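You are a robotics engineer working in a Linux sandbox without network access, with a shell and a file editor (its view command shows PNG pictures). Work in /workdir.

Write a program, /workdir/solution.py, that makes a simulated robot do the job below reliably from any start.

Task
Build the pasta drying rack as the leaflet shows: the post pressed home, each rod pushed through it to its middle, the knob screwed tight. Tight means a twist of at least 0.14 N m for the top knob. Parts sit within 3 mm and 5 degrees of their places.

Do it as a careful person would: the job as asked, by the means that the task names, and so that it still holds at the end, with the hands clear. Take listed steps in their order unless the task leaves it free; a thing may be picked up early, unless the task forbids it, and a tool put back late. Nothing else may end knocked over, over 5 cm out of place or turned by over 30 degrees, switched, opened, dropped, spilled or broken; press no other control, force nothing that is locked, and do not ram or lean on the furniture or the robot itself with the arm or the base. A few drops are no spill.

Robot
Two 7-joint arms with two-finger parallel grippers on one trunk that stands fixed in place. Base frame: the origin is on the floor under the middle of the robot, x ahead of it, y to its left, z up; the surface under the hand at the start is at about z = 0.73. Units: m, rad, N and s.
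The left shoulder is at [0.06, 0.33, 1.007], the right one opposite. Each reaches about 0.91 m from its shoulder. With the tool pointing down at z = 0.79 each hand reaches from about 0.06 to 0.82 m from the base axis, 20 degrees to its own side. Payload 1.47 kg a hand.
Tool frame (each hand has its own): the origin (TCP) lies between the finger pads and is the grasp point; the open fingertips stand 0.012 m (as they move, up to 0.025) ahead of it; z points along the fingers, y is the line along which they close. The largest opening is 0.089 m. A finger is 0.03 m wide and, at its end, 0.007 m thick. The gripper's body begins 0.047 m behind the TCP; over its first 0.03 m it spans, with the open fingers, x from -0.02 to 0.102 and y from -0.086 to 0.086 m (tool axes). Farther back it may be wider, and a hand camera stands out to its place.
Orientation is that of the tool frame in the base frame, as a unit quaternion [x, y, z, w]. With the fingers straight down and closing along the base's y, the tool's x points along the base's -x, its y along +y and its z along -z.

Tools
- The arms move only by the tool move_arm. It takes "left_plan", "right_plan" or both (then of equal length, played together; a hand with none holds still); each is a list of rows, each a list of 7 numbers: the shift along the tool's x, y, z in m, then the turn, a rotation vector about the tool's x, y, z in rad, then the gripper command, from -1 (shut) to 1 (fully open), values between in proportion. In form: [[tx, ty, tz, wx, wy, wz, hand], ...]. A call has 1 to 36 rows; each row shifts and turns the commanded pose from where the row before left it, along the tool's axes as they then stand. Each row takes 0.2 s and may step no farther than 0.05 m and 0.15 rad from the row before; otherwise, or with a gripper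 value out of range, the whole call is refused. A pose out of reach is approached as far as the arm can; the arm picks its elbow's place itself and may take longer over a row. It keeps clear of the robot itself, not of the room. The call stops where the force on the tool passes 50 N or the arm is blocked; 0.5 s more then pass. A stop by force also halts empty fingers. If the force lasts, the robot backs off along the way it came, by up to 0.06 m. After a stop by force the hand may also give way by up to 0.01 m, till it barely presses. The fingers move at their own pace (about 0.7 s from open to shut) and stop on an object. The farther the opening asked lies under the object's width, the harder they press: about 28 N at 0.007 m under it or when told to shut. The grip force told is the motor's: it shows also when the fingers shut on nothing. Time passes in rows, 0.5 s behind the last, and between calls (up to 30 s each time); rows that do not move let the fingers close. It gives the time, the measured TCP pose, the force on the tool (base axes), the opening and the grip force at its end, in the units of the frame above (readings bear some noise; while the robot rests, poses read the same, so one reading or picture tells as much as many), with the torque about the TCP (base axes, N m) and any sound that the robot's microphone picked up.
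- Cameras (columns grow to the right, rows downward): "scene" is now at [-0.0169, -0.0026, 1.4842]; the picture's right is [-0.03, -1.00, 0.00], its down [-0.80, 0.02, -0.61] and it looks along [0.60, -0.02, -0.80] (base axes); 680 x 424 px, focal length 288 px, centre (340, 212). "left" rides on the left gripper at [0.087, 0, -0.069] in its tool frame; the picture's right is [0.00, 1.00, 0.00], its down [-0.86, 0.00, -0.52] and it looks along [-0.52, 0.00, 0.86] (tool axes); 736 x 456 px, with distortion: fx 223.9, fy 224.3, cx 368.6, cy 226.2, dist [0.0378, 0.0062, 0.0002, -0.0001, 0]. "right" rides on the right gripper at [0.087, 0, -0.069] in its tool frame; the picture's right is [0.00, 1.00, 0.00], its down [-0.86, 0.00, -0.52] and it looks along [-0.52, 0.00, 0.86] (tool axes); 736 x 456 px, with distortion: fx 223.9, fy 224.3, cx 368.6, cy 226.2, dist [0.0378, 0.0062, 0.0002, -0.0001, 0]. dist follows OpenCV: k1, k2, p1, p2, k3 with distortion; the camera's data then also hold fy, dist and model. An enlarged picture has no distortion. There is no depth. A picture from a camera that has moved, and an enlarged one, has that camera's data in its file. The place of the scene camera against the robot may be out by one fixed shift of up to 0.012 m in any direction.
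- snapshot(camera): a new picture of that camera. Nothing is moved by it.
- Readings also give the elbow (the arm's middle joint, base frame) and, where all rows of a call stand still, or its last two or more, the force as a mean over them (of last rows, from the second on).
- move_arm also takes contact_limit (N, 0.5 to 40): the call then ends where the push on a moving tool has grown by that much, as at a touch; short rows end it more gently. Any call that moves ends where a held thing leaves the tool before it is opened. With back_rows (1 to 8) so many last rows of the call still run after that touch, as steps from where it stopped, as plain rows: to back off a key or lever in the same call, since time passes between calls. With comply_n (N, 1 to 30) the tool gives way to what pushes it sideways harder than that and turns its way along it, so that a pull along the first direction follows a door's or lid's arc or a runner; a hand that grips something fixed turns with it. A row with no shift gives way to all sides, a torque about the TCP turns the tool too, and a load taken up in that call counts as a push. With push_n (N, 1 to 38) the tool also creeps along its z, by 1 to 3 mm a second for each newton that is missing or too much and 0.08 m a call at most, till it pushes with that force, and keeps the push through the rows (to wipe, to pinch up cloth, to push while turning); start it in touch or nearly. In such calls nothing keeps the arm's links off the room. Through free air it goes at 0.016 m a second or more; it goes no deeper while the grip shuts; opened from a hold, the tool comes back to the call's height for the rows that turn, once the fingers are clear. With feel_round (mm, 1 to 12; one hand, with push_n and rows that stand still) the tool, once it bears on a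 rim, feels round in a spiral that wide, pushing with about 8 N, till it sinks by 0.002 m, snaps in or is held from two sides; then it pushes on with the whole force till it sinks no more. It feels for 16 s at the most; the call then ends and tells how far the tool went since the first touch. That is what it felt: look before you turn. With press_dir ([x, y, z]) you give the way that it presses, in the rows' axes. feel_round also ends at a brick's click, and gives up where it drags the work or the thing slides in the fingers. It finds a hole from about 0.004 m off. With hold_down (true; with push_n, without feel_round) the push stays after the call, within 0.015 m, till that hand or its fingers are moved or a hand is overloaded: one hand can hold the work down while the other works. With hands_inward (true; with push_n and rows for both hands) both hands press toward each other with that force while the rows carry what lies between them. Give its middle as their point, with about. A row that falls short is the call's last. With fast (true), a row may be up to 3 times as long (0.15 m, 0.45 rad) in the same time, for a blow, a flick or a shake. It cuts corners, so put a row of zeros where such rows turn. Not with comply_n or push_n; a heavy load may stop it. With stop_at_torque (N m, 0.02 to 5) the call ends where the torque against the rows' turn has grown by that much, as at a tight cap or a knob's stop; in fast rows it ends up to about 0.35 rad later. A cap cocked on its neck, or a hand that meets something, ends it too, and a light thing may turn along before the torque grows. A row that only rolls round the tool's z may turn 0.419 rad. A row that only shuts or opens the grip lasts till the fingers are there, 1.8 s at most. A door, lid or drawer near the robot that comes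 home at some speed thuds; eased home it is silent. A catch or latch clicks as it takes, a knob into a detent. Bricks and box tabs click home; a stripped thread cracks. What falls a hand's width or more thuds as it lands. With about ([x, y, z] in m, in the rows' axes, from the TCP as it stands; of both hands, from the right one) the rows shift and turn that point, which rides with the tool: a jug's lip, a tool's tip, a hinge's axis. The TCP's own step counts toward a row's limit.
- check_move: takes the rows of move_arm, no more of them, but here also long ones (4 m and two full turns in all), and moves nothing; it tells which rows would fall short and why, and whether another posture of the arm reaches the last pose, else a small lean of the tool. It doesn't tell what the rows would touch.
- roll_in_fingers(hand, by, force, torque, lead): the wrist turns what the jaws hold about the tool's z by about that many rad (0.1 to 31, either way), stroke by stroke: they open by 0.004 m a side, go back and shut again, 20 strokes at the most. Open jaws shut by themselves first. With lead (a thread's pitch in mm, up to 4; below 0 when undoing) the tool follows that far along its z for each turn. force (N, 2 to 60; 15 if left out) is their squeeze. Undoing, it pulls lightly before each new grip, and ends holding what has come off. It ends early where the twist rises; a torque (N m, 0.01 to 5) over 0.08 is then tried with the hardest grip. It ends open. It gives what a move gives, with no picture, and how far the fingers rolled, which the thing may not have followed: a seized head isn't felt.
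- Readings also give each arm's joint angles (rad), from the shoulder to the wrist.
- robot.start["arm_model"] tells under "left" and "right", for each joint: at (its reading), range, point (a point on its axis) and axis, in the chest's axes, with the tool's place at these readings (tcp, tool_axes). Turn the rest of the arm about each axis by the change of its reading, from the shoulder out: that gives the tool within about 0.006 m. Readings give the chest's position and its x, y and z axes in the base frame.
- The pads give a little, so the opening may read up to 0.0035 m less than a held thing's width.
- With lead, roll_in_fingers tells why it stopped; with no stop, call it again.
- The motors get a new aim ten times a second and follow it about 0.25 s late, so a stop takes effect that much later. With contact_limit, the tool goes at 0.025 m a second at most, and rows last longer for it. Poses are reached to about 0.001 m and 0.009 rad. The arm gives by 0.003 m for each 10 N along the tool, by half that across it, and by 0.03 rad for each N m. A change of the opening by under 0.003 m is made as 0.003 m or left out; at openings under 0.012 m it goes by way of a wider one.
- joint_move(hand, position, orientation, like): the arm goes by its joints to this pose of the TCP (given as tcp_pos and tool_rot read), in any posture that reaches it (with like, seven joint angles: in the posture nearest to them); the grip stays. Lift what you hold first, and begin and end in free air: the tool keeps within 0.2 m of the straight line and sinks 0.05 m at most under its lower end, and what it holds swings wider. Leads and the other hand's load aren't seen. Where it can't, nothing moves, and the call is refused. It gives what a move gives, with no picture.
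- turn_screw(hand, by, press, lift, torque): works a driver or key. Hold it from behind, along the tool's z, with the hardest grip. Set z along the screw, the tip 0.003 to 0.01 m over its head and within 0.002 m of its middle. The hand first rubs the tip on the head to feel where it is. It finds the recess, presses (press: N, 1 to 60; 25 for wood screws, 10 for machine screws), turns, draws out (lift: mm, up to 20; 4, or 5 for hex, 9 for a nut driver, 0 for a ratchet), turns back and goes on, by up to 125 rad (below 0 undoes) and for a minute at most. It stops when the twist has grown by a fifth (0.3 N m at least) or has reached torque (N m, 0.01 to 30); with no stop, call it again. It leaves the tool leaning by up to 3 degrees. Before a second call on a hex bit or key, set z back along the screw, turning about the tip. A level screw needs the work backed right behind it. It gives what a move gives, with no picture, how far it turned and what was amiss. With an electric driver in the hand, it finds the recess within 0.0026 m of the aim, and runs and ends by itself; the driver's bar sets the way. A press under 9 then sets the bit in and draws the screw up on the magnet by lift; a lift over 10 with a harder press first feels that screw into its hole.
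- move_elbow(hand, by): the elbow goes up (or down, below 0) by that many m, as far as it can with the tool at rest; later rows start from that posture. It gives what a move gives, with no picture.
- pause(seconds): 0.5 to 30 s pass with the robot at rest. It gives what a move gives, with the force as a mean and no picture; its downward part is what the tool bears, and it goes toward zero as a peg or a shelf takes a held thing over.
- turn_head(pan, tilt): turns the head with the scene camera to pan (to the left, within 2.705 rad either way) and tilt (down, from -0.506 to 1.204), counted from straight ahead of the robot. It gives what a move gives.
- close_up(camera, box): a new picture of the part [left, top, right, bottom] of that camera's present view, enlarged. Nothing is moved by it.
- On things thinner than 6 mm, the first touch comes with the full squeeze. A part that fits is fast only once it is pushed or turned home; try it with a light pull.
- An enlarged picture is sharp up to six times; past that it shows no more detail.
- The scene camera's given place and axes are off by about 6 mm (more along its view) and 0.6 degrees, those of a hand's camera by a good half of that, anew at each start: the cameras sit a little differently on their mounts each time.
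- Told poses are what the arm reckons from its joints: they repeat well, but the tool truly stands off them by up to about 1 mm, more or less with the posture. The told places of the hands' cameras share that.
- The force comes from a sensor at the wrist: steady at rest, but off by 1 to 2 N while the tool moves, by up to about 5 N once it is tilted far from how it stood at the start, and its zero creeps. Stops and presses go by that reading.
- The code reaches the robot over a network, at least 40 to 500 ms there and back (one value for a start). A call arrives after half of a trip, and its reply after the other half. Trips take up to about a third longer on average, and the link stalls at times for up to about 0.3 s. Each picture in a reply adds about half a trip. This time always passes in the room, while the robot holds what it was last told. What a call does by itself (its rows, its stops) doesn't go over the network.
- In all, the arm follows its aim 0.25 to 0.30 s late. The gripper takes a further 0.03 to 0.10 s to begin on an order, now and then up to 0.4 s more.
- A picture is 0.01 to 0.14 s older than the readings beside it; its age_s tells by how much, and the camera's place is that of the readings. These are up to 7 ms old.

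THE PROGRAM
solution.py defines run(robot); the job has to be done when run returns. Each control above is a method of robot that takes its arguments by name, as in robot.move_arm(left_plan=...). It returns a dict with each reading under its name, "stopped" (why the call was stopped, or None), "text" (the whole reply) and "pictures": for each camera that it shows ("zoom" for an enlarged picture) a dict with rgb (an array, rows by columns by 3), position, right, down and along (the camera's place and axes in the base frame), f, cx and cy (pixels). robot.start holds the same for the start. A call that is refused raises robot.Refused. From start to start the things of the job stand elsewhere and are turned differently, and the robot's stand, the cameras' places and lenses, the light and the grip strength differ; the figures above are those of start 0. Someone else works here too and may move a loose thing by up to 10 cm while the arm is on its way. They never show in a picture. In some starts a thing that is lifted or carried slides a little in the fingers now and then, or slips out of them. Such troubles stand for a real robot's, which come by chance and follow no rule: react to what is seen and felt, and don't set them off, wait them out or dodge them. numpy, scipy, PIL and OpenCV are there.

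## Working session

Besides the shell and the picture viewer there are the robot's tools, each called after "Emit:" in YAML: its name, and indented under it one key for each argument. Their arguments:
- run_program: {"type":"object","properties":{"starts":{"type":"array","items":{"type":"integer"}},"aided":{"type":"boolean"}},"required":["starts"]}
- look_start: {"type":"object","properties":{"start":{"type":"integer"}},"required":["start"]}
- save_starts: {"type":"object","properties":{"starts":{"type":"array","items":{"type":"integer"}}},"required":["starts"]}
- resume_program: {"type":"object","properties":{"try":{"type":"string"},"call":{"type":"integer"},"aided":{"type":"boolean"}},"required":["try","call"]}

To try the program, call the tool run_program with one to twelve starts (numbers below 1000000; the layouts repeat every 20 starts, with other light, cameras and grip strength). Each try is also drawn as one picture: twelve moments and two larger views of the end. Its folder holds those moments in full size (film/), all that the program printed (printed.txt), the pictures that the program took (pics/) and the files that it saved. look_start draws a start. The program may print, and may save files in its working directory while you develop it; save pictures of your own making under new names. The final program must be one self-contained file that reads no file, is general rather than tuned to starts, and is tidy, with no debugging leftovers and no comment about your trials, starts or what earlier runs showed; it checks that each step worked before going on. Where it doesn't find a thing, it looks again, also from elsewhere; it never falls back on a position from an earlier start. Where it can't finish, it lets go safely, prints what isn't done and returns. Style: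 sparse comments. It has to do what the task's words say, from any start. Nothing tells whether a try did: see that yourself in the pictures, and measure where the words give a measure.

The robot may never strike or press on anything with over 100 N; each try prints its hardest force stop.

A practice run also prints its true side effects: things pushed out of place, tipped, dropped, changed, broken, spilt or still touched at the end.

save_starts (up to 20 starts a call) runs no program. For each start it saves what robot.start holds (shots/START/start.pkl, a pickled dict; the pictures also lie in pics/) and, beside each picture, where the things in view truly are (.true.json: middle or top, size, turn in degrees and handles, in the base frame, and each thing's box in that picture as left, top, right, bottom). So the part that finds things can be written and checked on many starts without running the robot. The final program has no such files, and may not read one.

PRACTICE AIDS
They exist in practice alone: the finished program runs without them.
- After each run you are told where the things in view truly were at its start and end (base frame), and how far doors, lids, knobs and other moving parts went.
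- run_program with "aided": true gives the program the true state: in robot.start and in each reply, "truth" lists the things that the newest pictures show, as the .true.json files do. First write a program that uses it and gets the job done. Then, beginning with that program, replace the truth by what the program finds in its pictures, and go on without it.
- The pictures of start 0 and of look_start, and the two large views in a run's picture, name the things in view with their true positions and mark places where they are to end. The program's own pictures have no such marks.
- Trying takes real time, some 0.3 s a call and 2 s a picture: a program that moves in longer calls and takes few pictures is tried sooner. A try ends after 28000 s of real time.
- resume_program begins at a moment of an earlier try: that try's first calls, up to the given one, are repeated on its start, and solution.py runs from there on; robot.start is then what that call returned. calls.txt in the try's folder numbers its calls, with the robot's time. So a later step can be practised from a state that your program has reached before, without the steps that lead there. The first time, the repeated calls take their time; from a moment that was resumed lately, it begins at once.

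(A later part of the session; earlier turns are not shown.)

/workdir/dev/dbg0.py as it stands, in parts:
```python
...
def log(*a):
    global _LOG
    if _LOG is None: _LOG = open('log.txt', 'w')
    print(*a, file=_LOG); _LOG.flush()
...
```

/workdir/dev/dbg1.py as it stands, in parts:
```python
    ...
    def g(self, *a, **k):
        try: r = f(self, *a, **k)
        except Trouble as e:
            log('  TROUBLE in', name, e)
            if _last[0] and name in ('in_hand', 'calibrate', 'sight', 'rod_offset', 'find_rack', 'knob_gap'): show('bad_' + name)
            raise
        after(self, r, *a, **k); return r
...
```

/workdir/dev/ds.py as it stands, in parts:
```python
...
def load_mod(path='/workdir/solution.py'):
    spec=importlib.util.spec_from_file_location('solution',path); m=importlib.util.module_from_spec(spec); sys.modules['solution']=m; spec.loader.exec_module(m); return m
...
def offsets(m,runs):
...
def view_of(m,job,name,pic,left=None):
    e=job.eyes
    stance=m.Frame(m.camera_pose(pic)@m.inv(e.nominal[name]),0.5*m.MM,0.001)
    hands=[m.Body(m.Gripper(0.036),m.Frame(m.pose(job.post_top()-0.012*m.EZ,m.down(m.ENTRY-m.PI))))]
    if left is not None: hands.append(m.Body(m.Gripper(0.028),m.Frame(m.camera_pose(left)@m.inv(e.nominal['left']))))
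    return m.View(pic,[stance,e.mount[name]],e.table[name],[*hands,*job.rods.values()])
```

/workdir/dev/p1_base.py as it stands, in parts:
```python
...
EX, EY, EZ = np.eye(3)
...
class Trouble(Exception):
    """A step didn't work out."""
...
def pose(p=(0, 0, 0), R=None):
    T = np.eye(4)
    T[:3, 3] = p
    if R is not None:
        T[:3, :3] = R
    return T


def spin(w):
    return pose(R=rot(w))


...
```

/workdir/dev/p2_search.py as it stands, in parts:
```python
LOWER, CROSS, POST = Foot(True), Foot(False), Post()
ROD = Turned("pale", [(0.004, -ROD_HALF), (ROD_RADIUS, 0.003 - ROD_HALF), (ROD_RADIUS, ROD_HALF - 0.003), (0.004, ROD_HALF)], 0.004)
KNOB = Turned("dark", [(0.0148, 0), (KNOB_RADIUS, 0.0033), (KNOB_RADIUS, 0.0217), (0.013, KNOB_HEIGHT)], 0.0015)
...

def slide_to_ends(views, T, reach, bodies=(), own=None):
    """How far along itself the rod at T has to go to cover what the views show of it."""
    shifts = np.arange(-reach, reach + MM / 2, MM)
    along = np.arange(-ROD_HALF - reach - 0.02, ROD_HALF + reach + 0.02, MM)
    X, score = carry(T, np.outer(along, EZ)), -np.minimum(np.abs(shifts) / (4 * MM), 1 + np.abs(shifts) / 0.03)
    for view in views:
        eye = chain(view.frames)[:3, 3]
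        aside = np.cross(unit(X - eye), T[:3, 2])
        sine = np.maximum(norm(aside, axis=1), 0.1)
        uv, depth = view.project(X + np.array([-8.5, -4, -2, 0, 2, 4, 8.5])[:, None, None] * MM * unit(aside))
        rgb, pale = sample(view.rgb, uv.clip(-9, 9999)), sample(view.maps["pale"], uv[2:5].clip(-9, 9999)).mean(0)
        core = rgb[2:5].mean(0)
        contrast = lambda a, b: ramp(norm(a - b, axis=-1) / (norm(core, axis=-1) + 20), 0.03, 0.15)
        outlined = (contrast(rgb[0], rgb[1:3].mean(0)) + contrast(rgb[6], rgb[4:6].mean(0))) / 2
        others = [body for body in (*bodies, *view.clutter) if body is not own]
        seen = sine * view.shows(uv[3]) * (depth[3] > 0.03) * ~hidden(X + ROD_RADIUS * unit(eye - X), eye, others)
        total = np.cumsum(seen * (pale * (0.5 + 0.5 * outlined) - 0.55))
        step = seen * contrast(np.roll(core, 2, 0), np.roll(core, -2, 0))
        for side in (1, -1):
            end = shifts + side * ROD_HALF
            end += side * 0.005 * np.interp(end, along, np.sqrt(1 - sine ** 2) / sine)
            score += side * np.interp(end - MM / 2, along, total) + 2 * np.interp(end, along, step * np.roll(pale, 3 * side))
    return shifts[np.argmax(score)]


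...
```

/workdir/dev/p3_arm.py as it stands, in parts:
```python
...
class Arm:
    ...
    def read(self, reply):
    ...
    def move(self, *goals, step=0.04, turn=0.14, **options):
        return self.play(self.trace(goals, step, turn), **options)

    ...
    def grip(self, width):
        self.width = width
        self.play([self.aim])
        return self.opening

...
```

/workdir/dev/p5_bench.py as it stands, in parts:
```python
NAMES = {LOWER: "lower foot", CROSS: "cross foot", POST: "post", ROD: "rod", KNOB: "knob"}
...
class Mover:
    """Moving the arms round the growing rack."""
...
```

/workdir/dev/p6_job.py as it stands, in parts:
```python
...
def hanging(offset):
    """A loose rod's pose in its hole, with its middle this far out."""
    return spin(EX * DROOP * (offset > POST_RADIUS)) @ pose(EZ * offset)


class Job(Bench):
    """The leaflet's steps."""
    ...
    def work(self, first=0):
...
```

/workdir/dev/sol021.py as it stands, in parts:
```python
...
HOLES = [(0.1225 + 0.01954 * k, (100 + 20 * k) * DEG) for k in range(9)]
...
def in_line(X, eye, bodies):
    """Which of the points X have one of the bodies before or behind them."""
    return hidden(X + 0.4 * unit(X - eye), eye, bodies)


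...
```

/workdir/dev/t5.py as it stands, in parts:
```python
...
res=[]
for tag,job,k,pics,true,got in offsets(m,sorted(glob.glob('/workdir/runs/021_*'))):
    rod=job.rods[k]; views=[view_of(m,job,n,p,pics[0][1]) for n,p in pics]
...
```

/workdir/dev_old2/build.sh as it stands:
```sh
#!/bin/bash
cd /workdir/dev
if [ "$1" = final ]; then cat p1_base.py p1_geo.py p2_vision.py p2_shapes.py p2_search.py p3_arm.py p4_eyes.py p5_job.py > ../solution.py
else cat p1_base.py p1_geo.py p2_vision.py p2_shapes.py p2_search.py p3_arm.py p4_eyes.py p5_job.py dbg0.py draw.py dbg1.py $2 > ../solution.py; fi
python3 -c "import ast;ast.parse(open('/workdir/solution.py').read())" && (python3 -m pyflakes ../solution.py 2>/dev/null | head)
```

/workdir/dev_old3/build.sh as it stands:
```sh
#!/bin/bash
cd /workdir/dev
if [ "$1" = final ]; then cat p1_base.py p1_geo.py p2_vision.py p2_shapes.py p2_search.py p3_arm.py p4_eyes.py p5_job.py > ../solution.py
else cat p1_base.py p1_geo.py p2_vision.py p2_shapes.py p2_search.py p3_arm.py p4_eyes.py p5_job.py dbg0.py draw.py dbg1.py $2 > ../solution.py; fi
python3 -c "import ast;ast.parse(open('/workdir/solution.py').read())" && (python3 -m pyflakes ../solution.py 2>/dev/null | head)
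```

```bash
        if k not in self.rods:
            self.enter_rod(k)
        self.centre_rod(k)

    def check_rods(self):
        """Looks all rods over, and centres again any that have shifted."""
        arm, rods = self.left, dict(self.rods)
        self.recover()
        self.find_rack()
        area = np.vstack([corners(body.shape, body.T) for body in self.parts])
        views = [self.eyes.view("scene", area)]
        arm.width = 0.01
        self.travel(arm, *(self.eyes.stand(arm, carry(self.post.T, 0.2 * EZ), ENTRY + turn, 0.6, 0.38) for turn in (0, 0.4)), height=0.3, rest=1)
        shares = self.fit_rods(views + [self.eyes.view(arm.side, area)], list(rods.values()))
        self.park(arm)
        good = [k for k, share in zip(rods, shares) if share > 0.4 and abs(rods[k].frames[2].T[2, 3]) < 2.2 * MM]
        strays = [k for k in range(len(HOLES)) if k not in good]
        for k in strays:
            self.set_rod(k)
            self.park(arm)
        if strays:
            self.turn_rack(len(HOLES) - 1)
            self.recover()

    def knob_grasps(self, T):
        """Grasps from above; those come first that leave the knob most nearly in line with the fingers."""
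        centre, up = middle(KNOB, T), T[:3, 2] if T[2, 2] < 0.998 else EZ
        natural = self.right.outward(centre)
        rated = []
        for azimuth in (*(natural + np.arange(-4, 5) * 0.45), heading(up), heading(up) + PI):
            slant = np.clip(np.arctan2(up @ toward(azimuth), up[2]), *LEANS)
            for lean, side in product({slant, 0, 0.25, -0.25, -0.5, *LEANS}, (0, 0.3, -0.3)):
                R = down(azimuth, lean) @ rot(EX * side)
                skew = norm(between(up, -R[:, 2]))
                cost = (skew > 0.07) + skew + 0.3 * abs(wrap(azimuth - natural)) + 0.2 * abs(lean) + abs(side)
                if abs(up @ R[:, 1]) < 0.45:
                    rated.append((cost, pose(centre + 0.005 * EZ - 0.01 * R[:, 2], R)))
        return [grasp for _, grasp in sorted(rated, key=lambda item: item[0])]

    def fetch_knob(self):
        """Gets the knob into the right hand, in line with the fingers; if it isn't, stands it on bare wood and takes it anew."""
        arm = self.right
        self.park(*self.arms)
        cells, room = self.bare_spots(0.08)
        reach = norm((cells - arm.shoulder)[:, :2], axis=1)
        room -= np.maximum(0.3 - norm(self.from_rack(cells), axis=1), 0) + np.maximum(np.abs(reach - 0.45) - 0.15, 0)
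        for _ in range(5):
            held = self.pick(arm, KNOB, self.knob_grasps, 2 * KNOB_RADIUS, 0.049)
            if held[2, 2] < -0.997:
                return held
            spot = cells[np.argmax(room - 0.05 * norm(cells - arm.tcp[:3, 3], axis=1))]
            lean = np.clip(np.arctan2(-held[0, 2], -held[2, 2]), *LEANS)
            turns = [down(arm.outward(spot) + turn, lean) for turn in (0, -0.8, 0.8, -1.6, 1.6)]
            goals = [pose(spot + KNOB_RADIUS * EZ - R @ middle(KNOB, held), R) for R in turns]
            self.put_down(arm, *sorted(goals, key=lambda goal: not self.suits(arm, goal, backed(goal, 0.06))))
        raise Trouble("the knob will not stand upright")

    def knob_area(self):
        return self.post_top() + np.array(list(product((-0.03, 0.03), (-0.03, 0.03), (-0.08, 0.06))))

    def set_knob(self):
        """Brings the knob and leaves it on its stud."""
        arm = self.right
        held = self.fetch_knob()

        def holding(height):
            return pose(self.post_top() + height * EZ - KNOB_HOLD @ held[:3, 3], KNOB_HOLD)

        self.bring(arm, [[holding(0.035), holding(0.0)]])
        held = self.in_hand(arm, KNOB, held)
        for _ in range(3):
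            for height in (0.022, 0.017):
                arm.trim(holding(height))
                views = [self.from_side(self.post_top(), self.knob_area()), self.eyes.view("scene", self.knob_area()),
                         self.eyes.view("scene", self.rack_points())]
                held = self.sight(arm, KNOB, held, views)
            if held[2, 2] > -np.cos(5 * DEG):
                raise Trouble("the knob has tilted in the fingers")
            arm.trim(holding(0.015))
            arm.move(holding(0.0), step=0.0015, contact_limit=3)
            gap = (arm.tcp @ held)[2, 3] - self.post_top()[2]
            if gap < STUD_HEIGHT - 2.5 * MM:
                arm.grip(0.048)
                arm.load = None
                self.knob = Body(KNOB, self.rack, Frame(pose(EZ * (FOOT[2] + POST_HEIGHT))), Frame(pose(EZ * gap)))
                return
        raise Trouble("the knob would not go onto its stud")

    def knob_gap(self):
        """Measures how far the knob stands above the post."""
        views = [self.eyes.view("scene", self.knob_area()), self.eyes.view("scene", self.rack_points())]
        seat = self.knob.frames[2].restart([0.0003, 0.0003, 0.005], [0.03, 0.03, 0])
        self.measure(views, [self.knob], 6 * MM)
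        seat.restart()
        if match(views[0], self.knob, self.built) < 0.45:
            self.knob = None
            raise Trouble("the knob is not on the post")
        return seat.T[2, 3]

    def screw_knob(self):
        """Screws the knob down and tight, while the left fingers keep the top rod from swinging round."""
        arm, top = self.right, len(HOLES) - 1
        if self.knob is None:
            self.set_knob()
        gap = self.knob_gap()
        goal = pose(self.post_top() + (gap + KNOB_HEIGHT - 0.001) * EZ, KNOB_HOLD)
        if arm.miss(goal)[0] > 0.01:
            arm.width = 0.06
            self.travel(arm, [raised(goal, 0.035), goal], height=0.39)
        arm.trim(goal)
        self.rod_offset(top, FLAT)
        self.straddle(self.rods[top].T, FLAT)
        self.left.grip(0.017)
        stiff = any(arm.roll(5 * PI, 0.1) for _ in range(4))
        self.knob.frames[2].T = pose(EZ * (arm.tcp[2, 3] - goal[2, 3] + gap))
        if self.knob_gap() > 2.5 * MM:
            if stiff:
                arm.roll(-5 * PI, 0.3)
            raise Trouble("the knob did not run down its thread")
        if not any(arm.roll(1.0, torque) for torque in (TIGHT, TIGHT, 0.8 * TIGHT)):
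            raise Trouble("the knob did not come tight")

    def steps(self):
        yield "lay the lower foot", self.set_lower_foot, ()
        yield "fit the cross foot", self.set_cross_foot, ()
        yield "stand the post in the feet", self.set_post, ()
        yield "press the post home", self.press_post, ()
        for k in range(len(HOLES)):
            yield f"rod {k + 1}", self.set_rod, (k,)
        yield "check the rods", self.check_rods, ()
        yield "check the post", self.press_post, ()
        yield "screw the knob tight", self.screw_knob, ()
        yield "look the rack over", self.check_rods, ()

    def attempt(self, name, step, arguments):
        for again in range(5):
            try:
                if again:
                    self.recover()
                if again and self.rack:
                    self.find_rack()
                step(*arguments)
                return True
            except (Trouble, self.robot.Refused) as trouble:
                print(f"{name}: {trouble}")
        return False

    def work(self, first=0):
        steps = list(self.steps())[first:]
        while steps and self.attempt(*steps[0]):
            steps.pop(0)
        if not steps:
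            print("the rack is built")
            return
        for arm in self.arms:
            with suppress(Trouble, self.robot.Refused):
                self.free(arm)
                self.park(arm)
        print("not done:", ", ".join(name for name, _, _ in steps))


def run(robot):
    Job(robot).work()
E
rm dev/p5_job.py
cat > dev/build.sh <<'E'
#!/bin/bash
cd /workdir/dev
P="p1_base.py p1_geo.py p2_vision.py p2_shapes.py p2_search.py p3_arm.py p4_eyes.py p5_bench.py p6_job.py"
if [ "$1" = final ]; then cat $P > ../solution.py
else cat $P dbg0.py draw.py dbg1.py $2 > ../solution.py; fi
python3 -c "import ast;ast.parse(open('/workdir/solution.py').read())" && (python3 -m pyflakes ../solution.py 2>/dev/null | head)
E
python3 - <<'E'
p='/workdir/dev/dbg0.py'; s=open(p).read()
s=s.replace("log(f'#{s.n} check', r['text'])","log(f'#{s.n} check', 'ok' if 'every row' in r['text'] else r['text'][:260].replace('\\n', ' '), len(kw.get('left_plan', kw.get('right_plan'))))")
open(p,'w').write(s)
p='/workdir/dev/dbg1.py'; s=open(p).read()
s=s.replace("    for arm in (self.left, self.right): arm.reply = {k: v for k, v in arm.reply.items() if k != 'pictures'}\n","")
s=s.replace("""_hook(Job, 'take', lambda self, r, arm, shape, *a: (log('  held', None if r is None else six(r)), show('take' if r is not None else 'bad_take')))""",
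"""_hook(Job, 'take', lambda self, r, arm, shape, goal, *a: (log('  take', r, six(goal)), show('take' if r else 'bad_take')))
_hook(Job, 'pick', lambda self, r, *a, **k: log('  held', six(r)))
_hook(Job, 'travel', lambda self, r, arm, *c, **k: r and log('  choice', r, 'of', len(c)))
_hook(Job, 'park', lambda self, r, *a, **k: None)
_recognise = recognise
def recognise(view, shape, T, reach):
    r = _recognise(view, shape, T, reach)
    log('  recognise', NAMES[shape], 'head' if reach > 0.012 else 'hand', middle(shape, r[0]), 'axis', r[0][:3, 2].round(2), 'share %.2f' % r[1])
    if r[1] < 0.75 or shape is KNOB:
        _n[0] += 1; draw(view, [Body(shape, Frame(r[0]))], f'd{_n[0]:03d}_rec.jpg'); log(f'  d{_n[0]:03d}')
    return r
_routes = Mover.routes
def _rts(self, arm, goal, height):
    for way in _routes(self, arm, goal, height):
        if self.post:
            P = np.array(arm.trace(way, 0.015, 0.1))
            log('  route', arm.side, 'len %.2f' % norm(np.diff(P[:, :3, 3], axis=0), axis=1).sum(), 'top %.2f' % P[:, 2, 3].max(), 'room %.3f' % self.clearance(arm, P).min())
        yield way
Mover.routes = _rts""")
s=s.replace("    if r is None and _last[0]: show('bad_examine')\n","")
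open(p,'w').write(s)
E
tail -c 200 dev/p4_eyes.py | cat -A | tail -4; dev/build.sh dev && cd dev && sed -i "s#load_mod('/workdir/dev/sol021.py')#load_mod()#; /^exec/d" t5.py && python3 t5.py
```

```text
        eye = target - distance * R @ rot(EY * -0.26) @ EZ$
        return pose(eye - R @ self.mount[arm.side].T[:3, 3], R)$
$
$
021_start0#273 2 123 [-1. -1. -1. -1.  8. -1. -1. -1. -1.]
021_start1#144 0 123 [ 0.  1.  1.  2.  8.  2.  0. -1. -1.]
021_start1#236 2 125 [-1. -1. -1. -1.  7. -1. -1. -2. -2.]
21_start14#296 3 123 [ 0. -1. -1.  0.  8.  0. -1. -2. -2.]
21_start15#437 6 127 [-1. -1. -1. -1. 13. -1.  0. -4. -4.]
21_start19#172 0 4 [-2. -3. -3. -1. -1. -2. -3. -3. -3.]
021_start5#258 2 123 [ 0.  0.  0.  0.  9.  0. -2. -2. -7.]
021_start5#397 5 125 [ 0.  0.  0.  1.  6.  6. -1. -1. -5.]
021_start9#185 1 125 [-1. -1. -1.  0.  6.  0. -1. -1. -6.]
283 median [0. 0. 0. 0. 0. 0. 0. 8. 6.] 
bad [  0   1   1   0   8   1 138 176 185] 
sd [0.59 0.84 0.83 0.6  0.83 0.82 0.87 1.08 1.22]
```

```bash
cd /workdir/dev && cat > t7.py <<'E'
from ds import *
import inspect
m=load_mod(); g=m.__dict__
src=inspect.getsource(m.slide_to_ends)
variants={'base':src,
 'behind0':src.replace("total = np.cumsum(seen * (","total = np.cumsum(seen * ~in_line(X, eye, [b for b in others if b.shape.wood == 'pale']) * ("),
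}
F={}
for n,s in variants.items():
    exec(s,g); F[n]=g['slide_to_ends']
res={n:[] for n in F}
for tag,job,k,pics,true,got in offsets(m,sorted(glob.glob('/workdir/runs/021_*'))):
    rod=job.rods[k]; views=[view_of(m,job,n,p,pics[0][1]) for n,p in pics]
    for n,f in F.items():
        row=[]
        for vs in (views,views[1:],views[:1]):
            for e in (0,0.008,-0.02):
                rod.frames[2].T=m.hanging(true)@m.pose(m.EZ*e)
                row.append((e+f(vs,rod.T,0.06,[b for b in job.built],rod))*1000)
        res[n].append(row+[true*1000])
for n,r in res.items():
    r=np.array(r); print(n,'bad',(np.abs(r[:,:9])>2.5).sum(0),'big',(np.abs(r[:,:9])>5).sum(0)); 
    c=r[np.abs(r[:,9])<10]; print(np.percentile(c[:,6],[5,25,50,75,95]))
E
python3 t7.py; cd ..; ls runs/021_start11/*offset_0.jpg | sed -n '4p;12p'
```

```text
base bad [  0   1   1   0   8   1 138 176 185] big [  0   0   0   0   8   1 132 160 165]
[-2.  0. 23. 37. 48.]
behind0 bad [  0   0   0   0   8   1  57 175 241] big [  0   0   0   0   8   1  57 161 236]
[-8. -1.  0.  0. 41.]
runs/021_start11/d021_offset_0.jpg
runs/021_start11/d038_offset_0.jpg
```

```bash
cd /workdir && python3 - <<'E'
p='dev/p2_search.py'; s=open(p).read()
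s=s.replace("        total = np.cumsum(seen * (pale * (0.5 + 0.5 * outlined) - 0.55))\n",
"        alone = ~in_line(X, eye, [body for body in others if body.shape.wood == \"pale\"])\n        total = np.cumsum(seen * alone * (pale * (0.5 + 0.5 * outlined) - 0.55))\n")
open(p,'w').write(s)
E
cat > dev/x4.py <<'E'
# practice harness: three rods only, and the program's own hand lets parts fall once, to exercise the recovery
def _run(robot):
    job = Job(robot)
    HOLES[:] = [HOLES[0], HOLES[4], HOLES[8]]
    rs = np.random.RandomState(int(abs(robot.start['left_tcp_pos'][0] * 1e4 + robot.start['pictures']['scene']['rgb'].sum())) % 100000)
    todo = [ROD, KNOB] + [[POST], [CROSS], []][rs.randint(3)]
    _bring = Mover.bring
    def bring(self, arm, choices):
        if arm.load.shape in todo:
            todo.remove(arm.load.shape)
            h = rs.uniform(0.03, 0.1)
            arm.move(pose(EZ * h + rs.uniform(-0.015, 0.015, 3)) @ arm.aim @ spin(EZ * rs.uniform(-0.2, 0.2)))
            log('  TEST DROP', NAMES[arm.load.shape], h)
            arm.grip(arm.opening + 0.015); arm.grip(0)
            raise Trouble(f'test drop {NAMES[arm.load.shape]} {h:.2f}')
        return _bring(self, arm, choices)
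    Mover.bring = bring
    job.work()
E
dev/build.sh dev x4.py
```

```text
(no output)
```

Emit:
run_program:
  starts: [21,28,35,39,36,25]
  aided: true

```text
start 21: the program ran to its end; ended at 406 s after 411 calls; force stops 0; side effects: none; picture: runs/023_start21/film.png
truly, at the start (base frame, m): lower rack foot middle [0.477, 0.029, 0.745], turned -97.0 degrees; notched cross foot middle [0.507, -0.374, 0.751], turned -54.0 degrees; drying rod middle [0.44, 0.464, 0.754], turned 0.0 degrees; drying rod middle [0.44, 0.434, 0.754], turned 0.0 degrees; drying rod middle [0.44, 0.404, 0.754], turned 0.0 degrees; drying rod middle [0.44, 0.374, 0.754], turned 0.0 degrees; drying rod middle [0.44, 0.344, 0.754], turned 0.0 degrees; drying rod middle [0.44, 0.314, 0.754], turned 0.0 degrees; drying rod middle [0.44, 0.286, 0.754], turned 0.0 degrees; drying rod middle [0.44, 0.254, 0.754], turned 0.0 degrees; drying rod middle [0.44, 0.224, 0.754], turned 0.0 degrees; drilled post middle [0.458, -0.207, 0.762], turned -90.0 degrees; top knob middle [0.289, -0.147, 0.753], turned -89.0 degrees; rod board middle [0.44, 0.345, 0.741], turned -90.0 degrees; pasta rack leaflet middle [0.77, 0.035, 0.863], turned -90.0 degrees; post board middle [0.455, -0.245, 0.744], turned -90.0 degrees
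truly, at the end (base frame, m): lower rack foot middle [0.471, 0.019, 0.745], turned 175.0 degrees; notched cross foot middle [0.523, -0.381, 0.745], turned 93.0 degrees; drying rod middle [0.44, 0.464, 0.754], turned 0.0 degrees; drying rod middle [0.44, 0.434, 0.754], turned 0.0 degrees; drying rod middle [0.44, 0.404, 0.754], turned 0.0 degrees; drying rod middle [0.44, 0.374, 0.754], turned 0.0 degrees; drying rod middle [0.44, 0.344, 0.754], turned 0.0 degrees; drying rod middle [0.44, 0.314, 0.754], turned 0.0 degrees; drying rod middle [0.44, 0.286, 0.754], turned 0.0 degrees; drying rod middle [0.44, 0.254, 0.754], turned 0.0 degrees; drying rod middle [0.44, 0.224, 0.754], turned 0.0 degrees; drilled post middle [0.458, -0.207, 0.762], turned -90.0 degrees; top knob middle [0.289, -0.147, 0.753], turned -89.0 degrees; rod board middle [0.44, 0.345, 0.741], turned -90.0 degrees; post board middle [0.455, -0.245, 0.744], turned -90.0 degrees
fit the cross foot: test drop cross foot 0.05
fit the cross foot: no cross foot could be picked up
fit the cross foot: the right hand fell short by 0.319 m (stopped in row 9 (right hand): the held thing left the tool; the commanded pose is now the measured one)
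fit the cross foot: the cross foot has slipped
fit the cross foot: the cross foot has slipped
not done: fit the cross foot, stand the post in the feet, press the post home, rod 1, rod 2, rod 3, check the rods, check the post, screw the knob tight, look the rack over

start 28: the program ran to its end; ended at 944 s after 505 calls; force stops 0; side effects: none; picture: runs/023_start28/film.png
truly, at the start (base frame, m): lower rack foot middle [0.637, -0.111, 0.745], turned -90.0 degrees; notched cross foot middle [0.489, -0.484, 0.751], turned 3.0 degrees; drying rod middle [0.59, 0.364, 0.754], turned 0.0 degrees; drying rod middle [0.59, 0.334, 0.754], turned 0.0 degrees; drying rod middle [0.59, 0.304, 0.754], turned 0.0 degrees; drying rod middle [0.59, 0.274, 0.754], turned 0.0 degrees; drying rod middle [0.59, 0.244, 0.754], turned 0.0 degrees; drying rod middle [0.59, 0.214, 0.754], turned 0.0 degrees; drying rod middle [0.59, 0.186, 0.754], turned 0.0 degrees; drying rod middle [0.59, 0.154, 0.754], turned 0.0 degrees; drying rod middle [0.59, 0.124, 0.754], turned 0.0 degrees; drilled post middle [0.597, -0.318, 0.762], turned -92.0 degrees; top knob middle [0.45, -0.255, 0.753], turned -104.0 degrees; rod board middle [0.59, 0.245, 0.741], turned -90.0 degrees; post board middle [0.592, -0.356, 0.744], turned -92.0 degrees
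truly, at the end (base frame, m): lower rack foot middle [0.554, -0.042, 0.745], turned -166.0 degrees; notched cross foot middle [0.554, -0.042, 0.745], turned 13.0 degrees; drying rod middle [0.59, 0.363, 0.754], turned 0.0 degrees; drying rod middle [0.59, 0.333, 0.754], turned 0.0 degrees; drying rod middle [0.59, 0.303, 0.754], turned 0.0 degrees; drying rod middle [0.59, 0.273, 0.754], turned 0.0 degrees; drying rod middle [0.59, 0.243, 0.754], turned 0.0 degrees; drying rod middle [0.59, 0.214, 0.754], turned 0.0 degrees; drying rod middle [0.554, -0.043, 1.038], turned 95.0 degrees; drying rod middle [0.553, -0.043, 0.96], turned 15.0 degrees; drying rod middle [0.554, -0.042, 0.882], turned -65.0 degrees; drilled post middle [0.554, -0.042, 0.903], turned -167.0 degrees; top knob middle [0.554, -0.042, 1.076], turned -150.0 degrees; post board middle [0.592, -0.356, 0.744], turned -92.0 degrees; rod board middle [0.59, 0.245, 0.741], turned -90.0 degrees
lay the lower foot: the right hand fell short by 0.068 m (stopped in row 14 (right hand): the held thing left the tool; the commanded pose is now the measured one)
stand the post in the feet: test drop post 0.06
rod 1: test drop rod 0.08
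screw the knob tight: test drop knob 0.03
the rack is built

start 35: the program ran to its end; ended at 856 s after 497 calls; force stops 0; side effects: none; picture: runs/023_start35/film.png
truly, at the start (base frame, m): lower rack foot middle [0.569, -0.064, 0.745], turned -91.0 degrees; notched cross foot middle [0.563, -0.482, 0.751], turned -133.0 degrees; drying rod middle [0.54, 0.364, 0.754], turned 0.0 degrees; drying rod middle [0.54, 0.334, 0.754], turned 0.0 degrees; drying rod middle [0.54, 0.304, 0.754], turned 0.0 degrees; drying rod middle [0.54, 0.274, 0.754], turned 0.0 degrees; drying rod middle [0.54, 0.244, 0.754], turned 0.0 degrees; drying rod middle [0.54, 0.214, 0.754], turned 0.0 degrees; drying rod middle [0.54, 0.186, 0.754], turned 0.0 degrees; drying rod middle [0.54, 0.154, 0.754], turned 0.0 degrees; drying rod middle [0.54, 0.124, 0.754], turned 0.0 degrees; drilled post middle [0.558, -0.307, 0.762], turned -90.0 degrees; top knob middle [0.484, -0.251, 0.753], turned -62.0 degrees; rod board middle [0.54, 0.245, 0.741], turned -90.0 degrees; post board middle [0.555, -0.345, 0.744], turned -90.0 degrees
truly, at the end (base frame, m): lower rack foot middle [0.497, -0.06, 0.745], turned -166.0 degrees; notched cross foot middle [0.497, -0.06, 0.745], turned -166.0 degrees; drying rod middle [0.54, 0.364, 0.754], turned 0.0 degrees; drying rod middle [0.54, 0.334, 0.754], turned 0.0 degrees; drying rod middle [0.54, 0.304, 0.754], turned 0.0 degrees; drying rod middle [0.54, 0.274, 0.754], turned 0.0 degrees; drying rod middle [0.54, 0.244, 0.754], turned 0.0 degrees; drying rod middle [0.54, 0.214, 0.754], turned 0.0 degrees; drying rod middle [0.497, -0.06, 1.038], turned 95.0 degrees; drying rod middle [0.497, -0.06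, 0.96], turned 14.0 degrees; drying rod middle [0.497, -0.06, 0.882], turned -66.0 degrees; drilled post middle [0.497, -0.06, 0.903], turned 13.0 degrees; top knob middle [0.497, -0.06, 1.076], turned -121.0 degrees; post board middle [0.555, -0.346, 0.744], turned -90.0 degrees; rod board middle [0.54, 0.245, 0.741], turned -90.0 degrees
stand the post in the feet: test drop post 0.08
rod 1: test drop rod 0.05
screw the knob tight: test drop knob 0.07
the rack is built

start 39: the program ran to its end; ended at 375 s after 283 calls; force stops 0; side effects: none; picture: runs/023_start39/film.png
truly, at the start (base frame, m): lower rack foot middle [0.616, -0.032, 0.745], turned 97.0 degrees; notched cross foot middle [0.643, -0.417, 0.751], turned -130.0 degrees; drying rod middle [0.59, 0.414, 0.754], turned 0.0 degrees; drying rod middle [0.59, 0.384, 0.754], turned 0.0 degrees; drying rod middle [0.59, 0.354, 0.754], turned 0.0 degrees; drying rod middle [0.59, 0.324, 0.754], turned 0.0 degrees; drying rod middle [0.59, 0.294, 0.754], turned 0.0 degrees; drying rod middle [0.59, 0.264, 0.754], turned 0.0 degrees; drying rod middle [0.59, 0.236, 0.754], turned 0.0 degrees; drying rod middle [0.59, 0.204, 0.754], turned 0.0 degrees; drying rod middle [0.59, 0.174, 0.754], turned 0.0 degrees; drilled post middle [0.608, -0.257, 0.762], turned -90.0 degrees; top knob middle [0.426, -0.394, 0.75], turned -135.0 degrees; rod board middle [0.59, 0.295, 0.741], turned -90.0 degrees
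truly, at the end (base frame, m): lower rack foot middle [0.539, 0.018, 0.745], turned 177.0 degrees; notched cross foot middle [0.539, 0.008, 0.76], turned 177.0 degrees; drying rod middle [0.59, 0.414, 0.754], turned 0.0 degrees; drying rod middle [0.59, 0.384, 0.754], turned 0.0 degrees; drying rod middle [0.59, 0.354, 0.754], turned 0.0 degrees; drying rod middle [0.59, 0.324, 0.754], turned 0.0 degrees; drying rod middle [0.59, 0.294, 0.754], turned 0.0 degrees; drying rod middle [0.59, 0.264, 0.754], turned 0.0 degrees; drying rod middle [0.59, 0.236, 0.754], turned 0.0 degrees; drying rod middle [0.59, 0.204, 0.754], turned 0.0 degrees; drying rod middle [0.59, 0.174, 0.754], turned 0.0 degrees; drilled post middle [0.546, 0.019, 0.915], turned -3.0 degrees; top knob middle [0.425, -0.394, 0.75], turned -135.0 degrees; rod board middle [0.59, 0.295, 0.741], turned -90.0 degrees; post board middle [0.605, -0.295, 0.744], turned -90.0 degrees
fit the cross foot: test drop cross foot 0.10
press the post home: the rack can't be made out
press the post home: the rack can't be made out
press the post home: the post will not go home
press the post home: the post will not go home
press the post home: the rack can't be made out
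not done: press the post home, rod 1, rod 2, rod 3, check the rods, check the post, screw the knob tight, look the rack over

start 36: the program ran to its end; ended at 1161 s after 544 calls; force stops 0; side effects: none; picture: runs/023_start36/film.png
truly, at the start (base frame, m): lower rack foot middle [0.667, -0.165, 0.745], turned -95.0 degrees; notched cross foot middle [0.584, -0.5, 0.753], turned 107.0 degrees; drying rod middle [0.64, 0.264, 0.754], turned 0.0 degrees; drying rod middle [0.64, 0.234, 0.754], turned 0.0 degrees; drying rod middle [0.64, 0.204, 0.754], turned 0.0 degrees; drying rod middle [0.64, 0.174, 0.754], turned 0.0 degrees; drying rod middle [0.64, 0.144, 0.754], turned 0.0 degrees; drying rod middle [0.64, 0.114, 0.754], turned 0.0 degrees; drying rod middle [0.64, 0.086, 0.754], turned 0.0 degrees; drying rod middle [0.64, 0.054, 0.754], turned 0.0 degrees; drying rod middle [0.64, 0.024, 0.754], turned 0.0 degrees; drilled post middle [0.658, -0.407, 0.762], turned -90.0 degrees; top knob middle [0.488, -0.353, 0.753], turned -12.0 degrees; rod board middle [0.64, 0.145, 0.741], turned -90.0 degrees
truly, at the end (base frame, m): lower rack foot middle [0.607, -0.158, 0.745], turned -167.0 degrees; notched cross foot middle [0.607, -0.158, 0.745], turned 13.0 degrees; drying rod middle [0.64, 0.264, 0.754], turned 0.0 degrees; drying rod middle [0.64, 0.234, 0.754], turned 0.0 degrees; drying rod middle [0.64, 0.204, 0.754], turned 0.0 degrees; drying rod middle [0.64, 0.174, 0.754], turned 0.0 degrees; drying rod middle [0.64, 0.144, 0.754], turned 0.0 degrees; drying rod middle [0.64, 0.114, 0.754], turned 0.0 degrees; drying rod middle [0.607, -0.159, 0.882], turned -66.0 degrees; drying rod middle [0.606, -0.159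, 0.96], turned -166.0 degrees; drying rod middle [0.607, -0.158, 1.038], turned 94.0 degrees; drilled post middle [0.607, -0.158, 0.903], turned -168.0 degrees; top knob middle [0.607, -0.158, 1.076], turned -43.0 degrees; post board middle [0.654, -0.445, 0.744], turned -90.0 degrees
fit the cross foot: the right hand fell short by 0.316 m (stopped in row 5 (right hand): the held thing left the tool; the commanded pose is now the measured one)
stand the post in the feet: test drop post 0.09
rod 1: test drop rod 0.05
rod 3: the left hand fell short by 0.213 m (stopped in row 4 (left hand): the held thing left the tool; the commanded pose is now the measured one)
screw the knob tight: test drop knob 0.08
the rack is built

start 25: the program ran to its end; ended at 842 s after 489 calls; force stops 0; side effects: none; picture: runs/023_start25/film.png
truly, at the start (base frame, m): lower rack foot middle [0.624, -0.129, 0.745], turned -85.0 degrees; notched cross foot middle [0.654, -0.535, 0.75], turned 76.0 degrees; drying rod middle [0.59, 0.314, 0.754], turned 0.0 degrees; drying rod middle [0.59, 0.284, 0.754], turned 0.0 degrees; drying rod middle [0.59, 0.254, 0.754], turned 0.0 degrees; drying rod middle [0.59, 0.224, 0.754], turned 0.0 degrees; drying rod middle [0.59, 0.194, 0.754], turned 0.0 degrees; drying rod middle [0.59, 0.164, 0.754], turned 0.0 degrees; drying rod middle [0.59, 0.136, 0.754], turned 0.0 degrees; drying rod middle [0.59, 0.104, 0.754], turned 0.0 degrees; drying rod middle [0.59, 0.074, 0.754], turned 0.0 degrees; drilled post middle [0.592, -0.363, 0.762], turned -89.0 degrees; top knob middle [0.529, -0.421, 0.753], turned -45.0 degrees; rod board middle [0.59, 0.195, 0.741], turned -90.0 degrees; post board middle [0.59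, -0.401, 0.744], turned -89.0 degrees
truly, at the end (base frame, m): lower rack foot middle [0.557, -0.115, 0.745], turned -169.0 degrees; notched cross foot middle [0.557, -0.115, 0.745], turned 11.0 degrees; drying rod middle [0.59, 0.314, 0.754], turned 0.0 degrees; drying rod middle [0.59, 0.284, 0.754], turned 0.0 degrees; drying rod middle [0.59, 0.254, 0.754], turned 0.0 degrees; drying rod middle [0.59, 0.224, 0.754], turned 0.0 degrees; drying rod middle [0.59, 0.194, 0.754], turned 0.0 degrees; drying rod middle [0.557, -0.113, 1.038], turned 94.0 degrees; drying rod middle [0.557, -0.115, 0.96], turned 13.0 degrees; drying rod middle [0.556, -0.114, 0.882], turned -67.0 degrees; drying rod middle [0.597, 0.065, 0.758], turned -1.0 degrees; drilled post middle [0.557, -0.115, 0.903], turned -168.0 degrees; top knob middle [0.557, -0.115, 1.076], turned -89.0 degrees; post board middle [0.59, -0.401, 0.744], turned -89.0 degrees
stand the post in the feet: test drop post 0.04
rod 1: test drop rod 0.07
screw the knob tight: test drop knob 0.07
the rack is built
```

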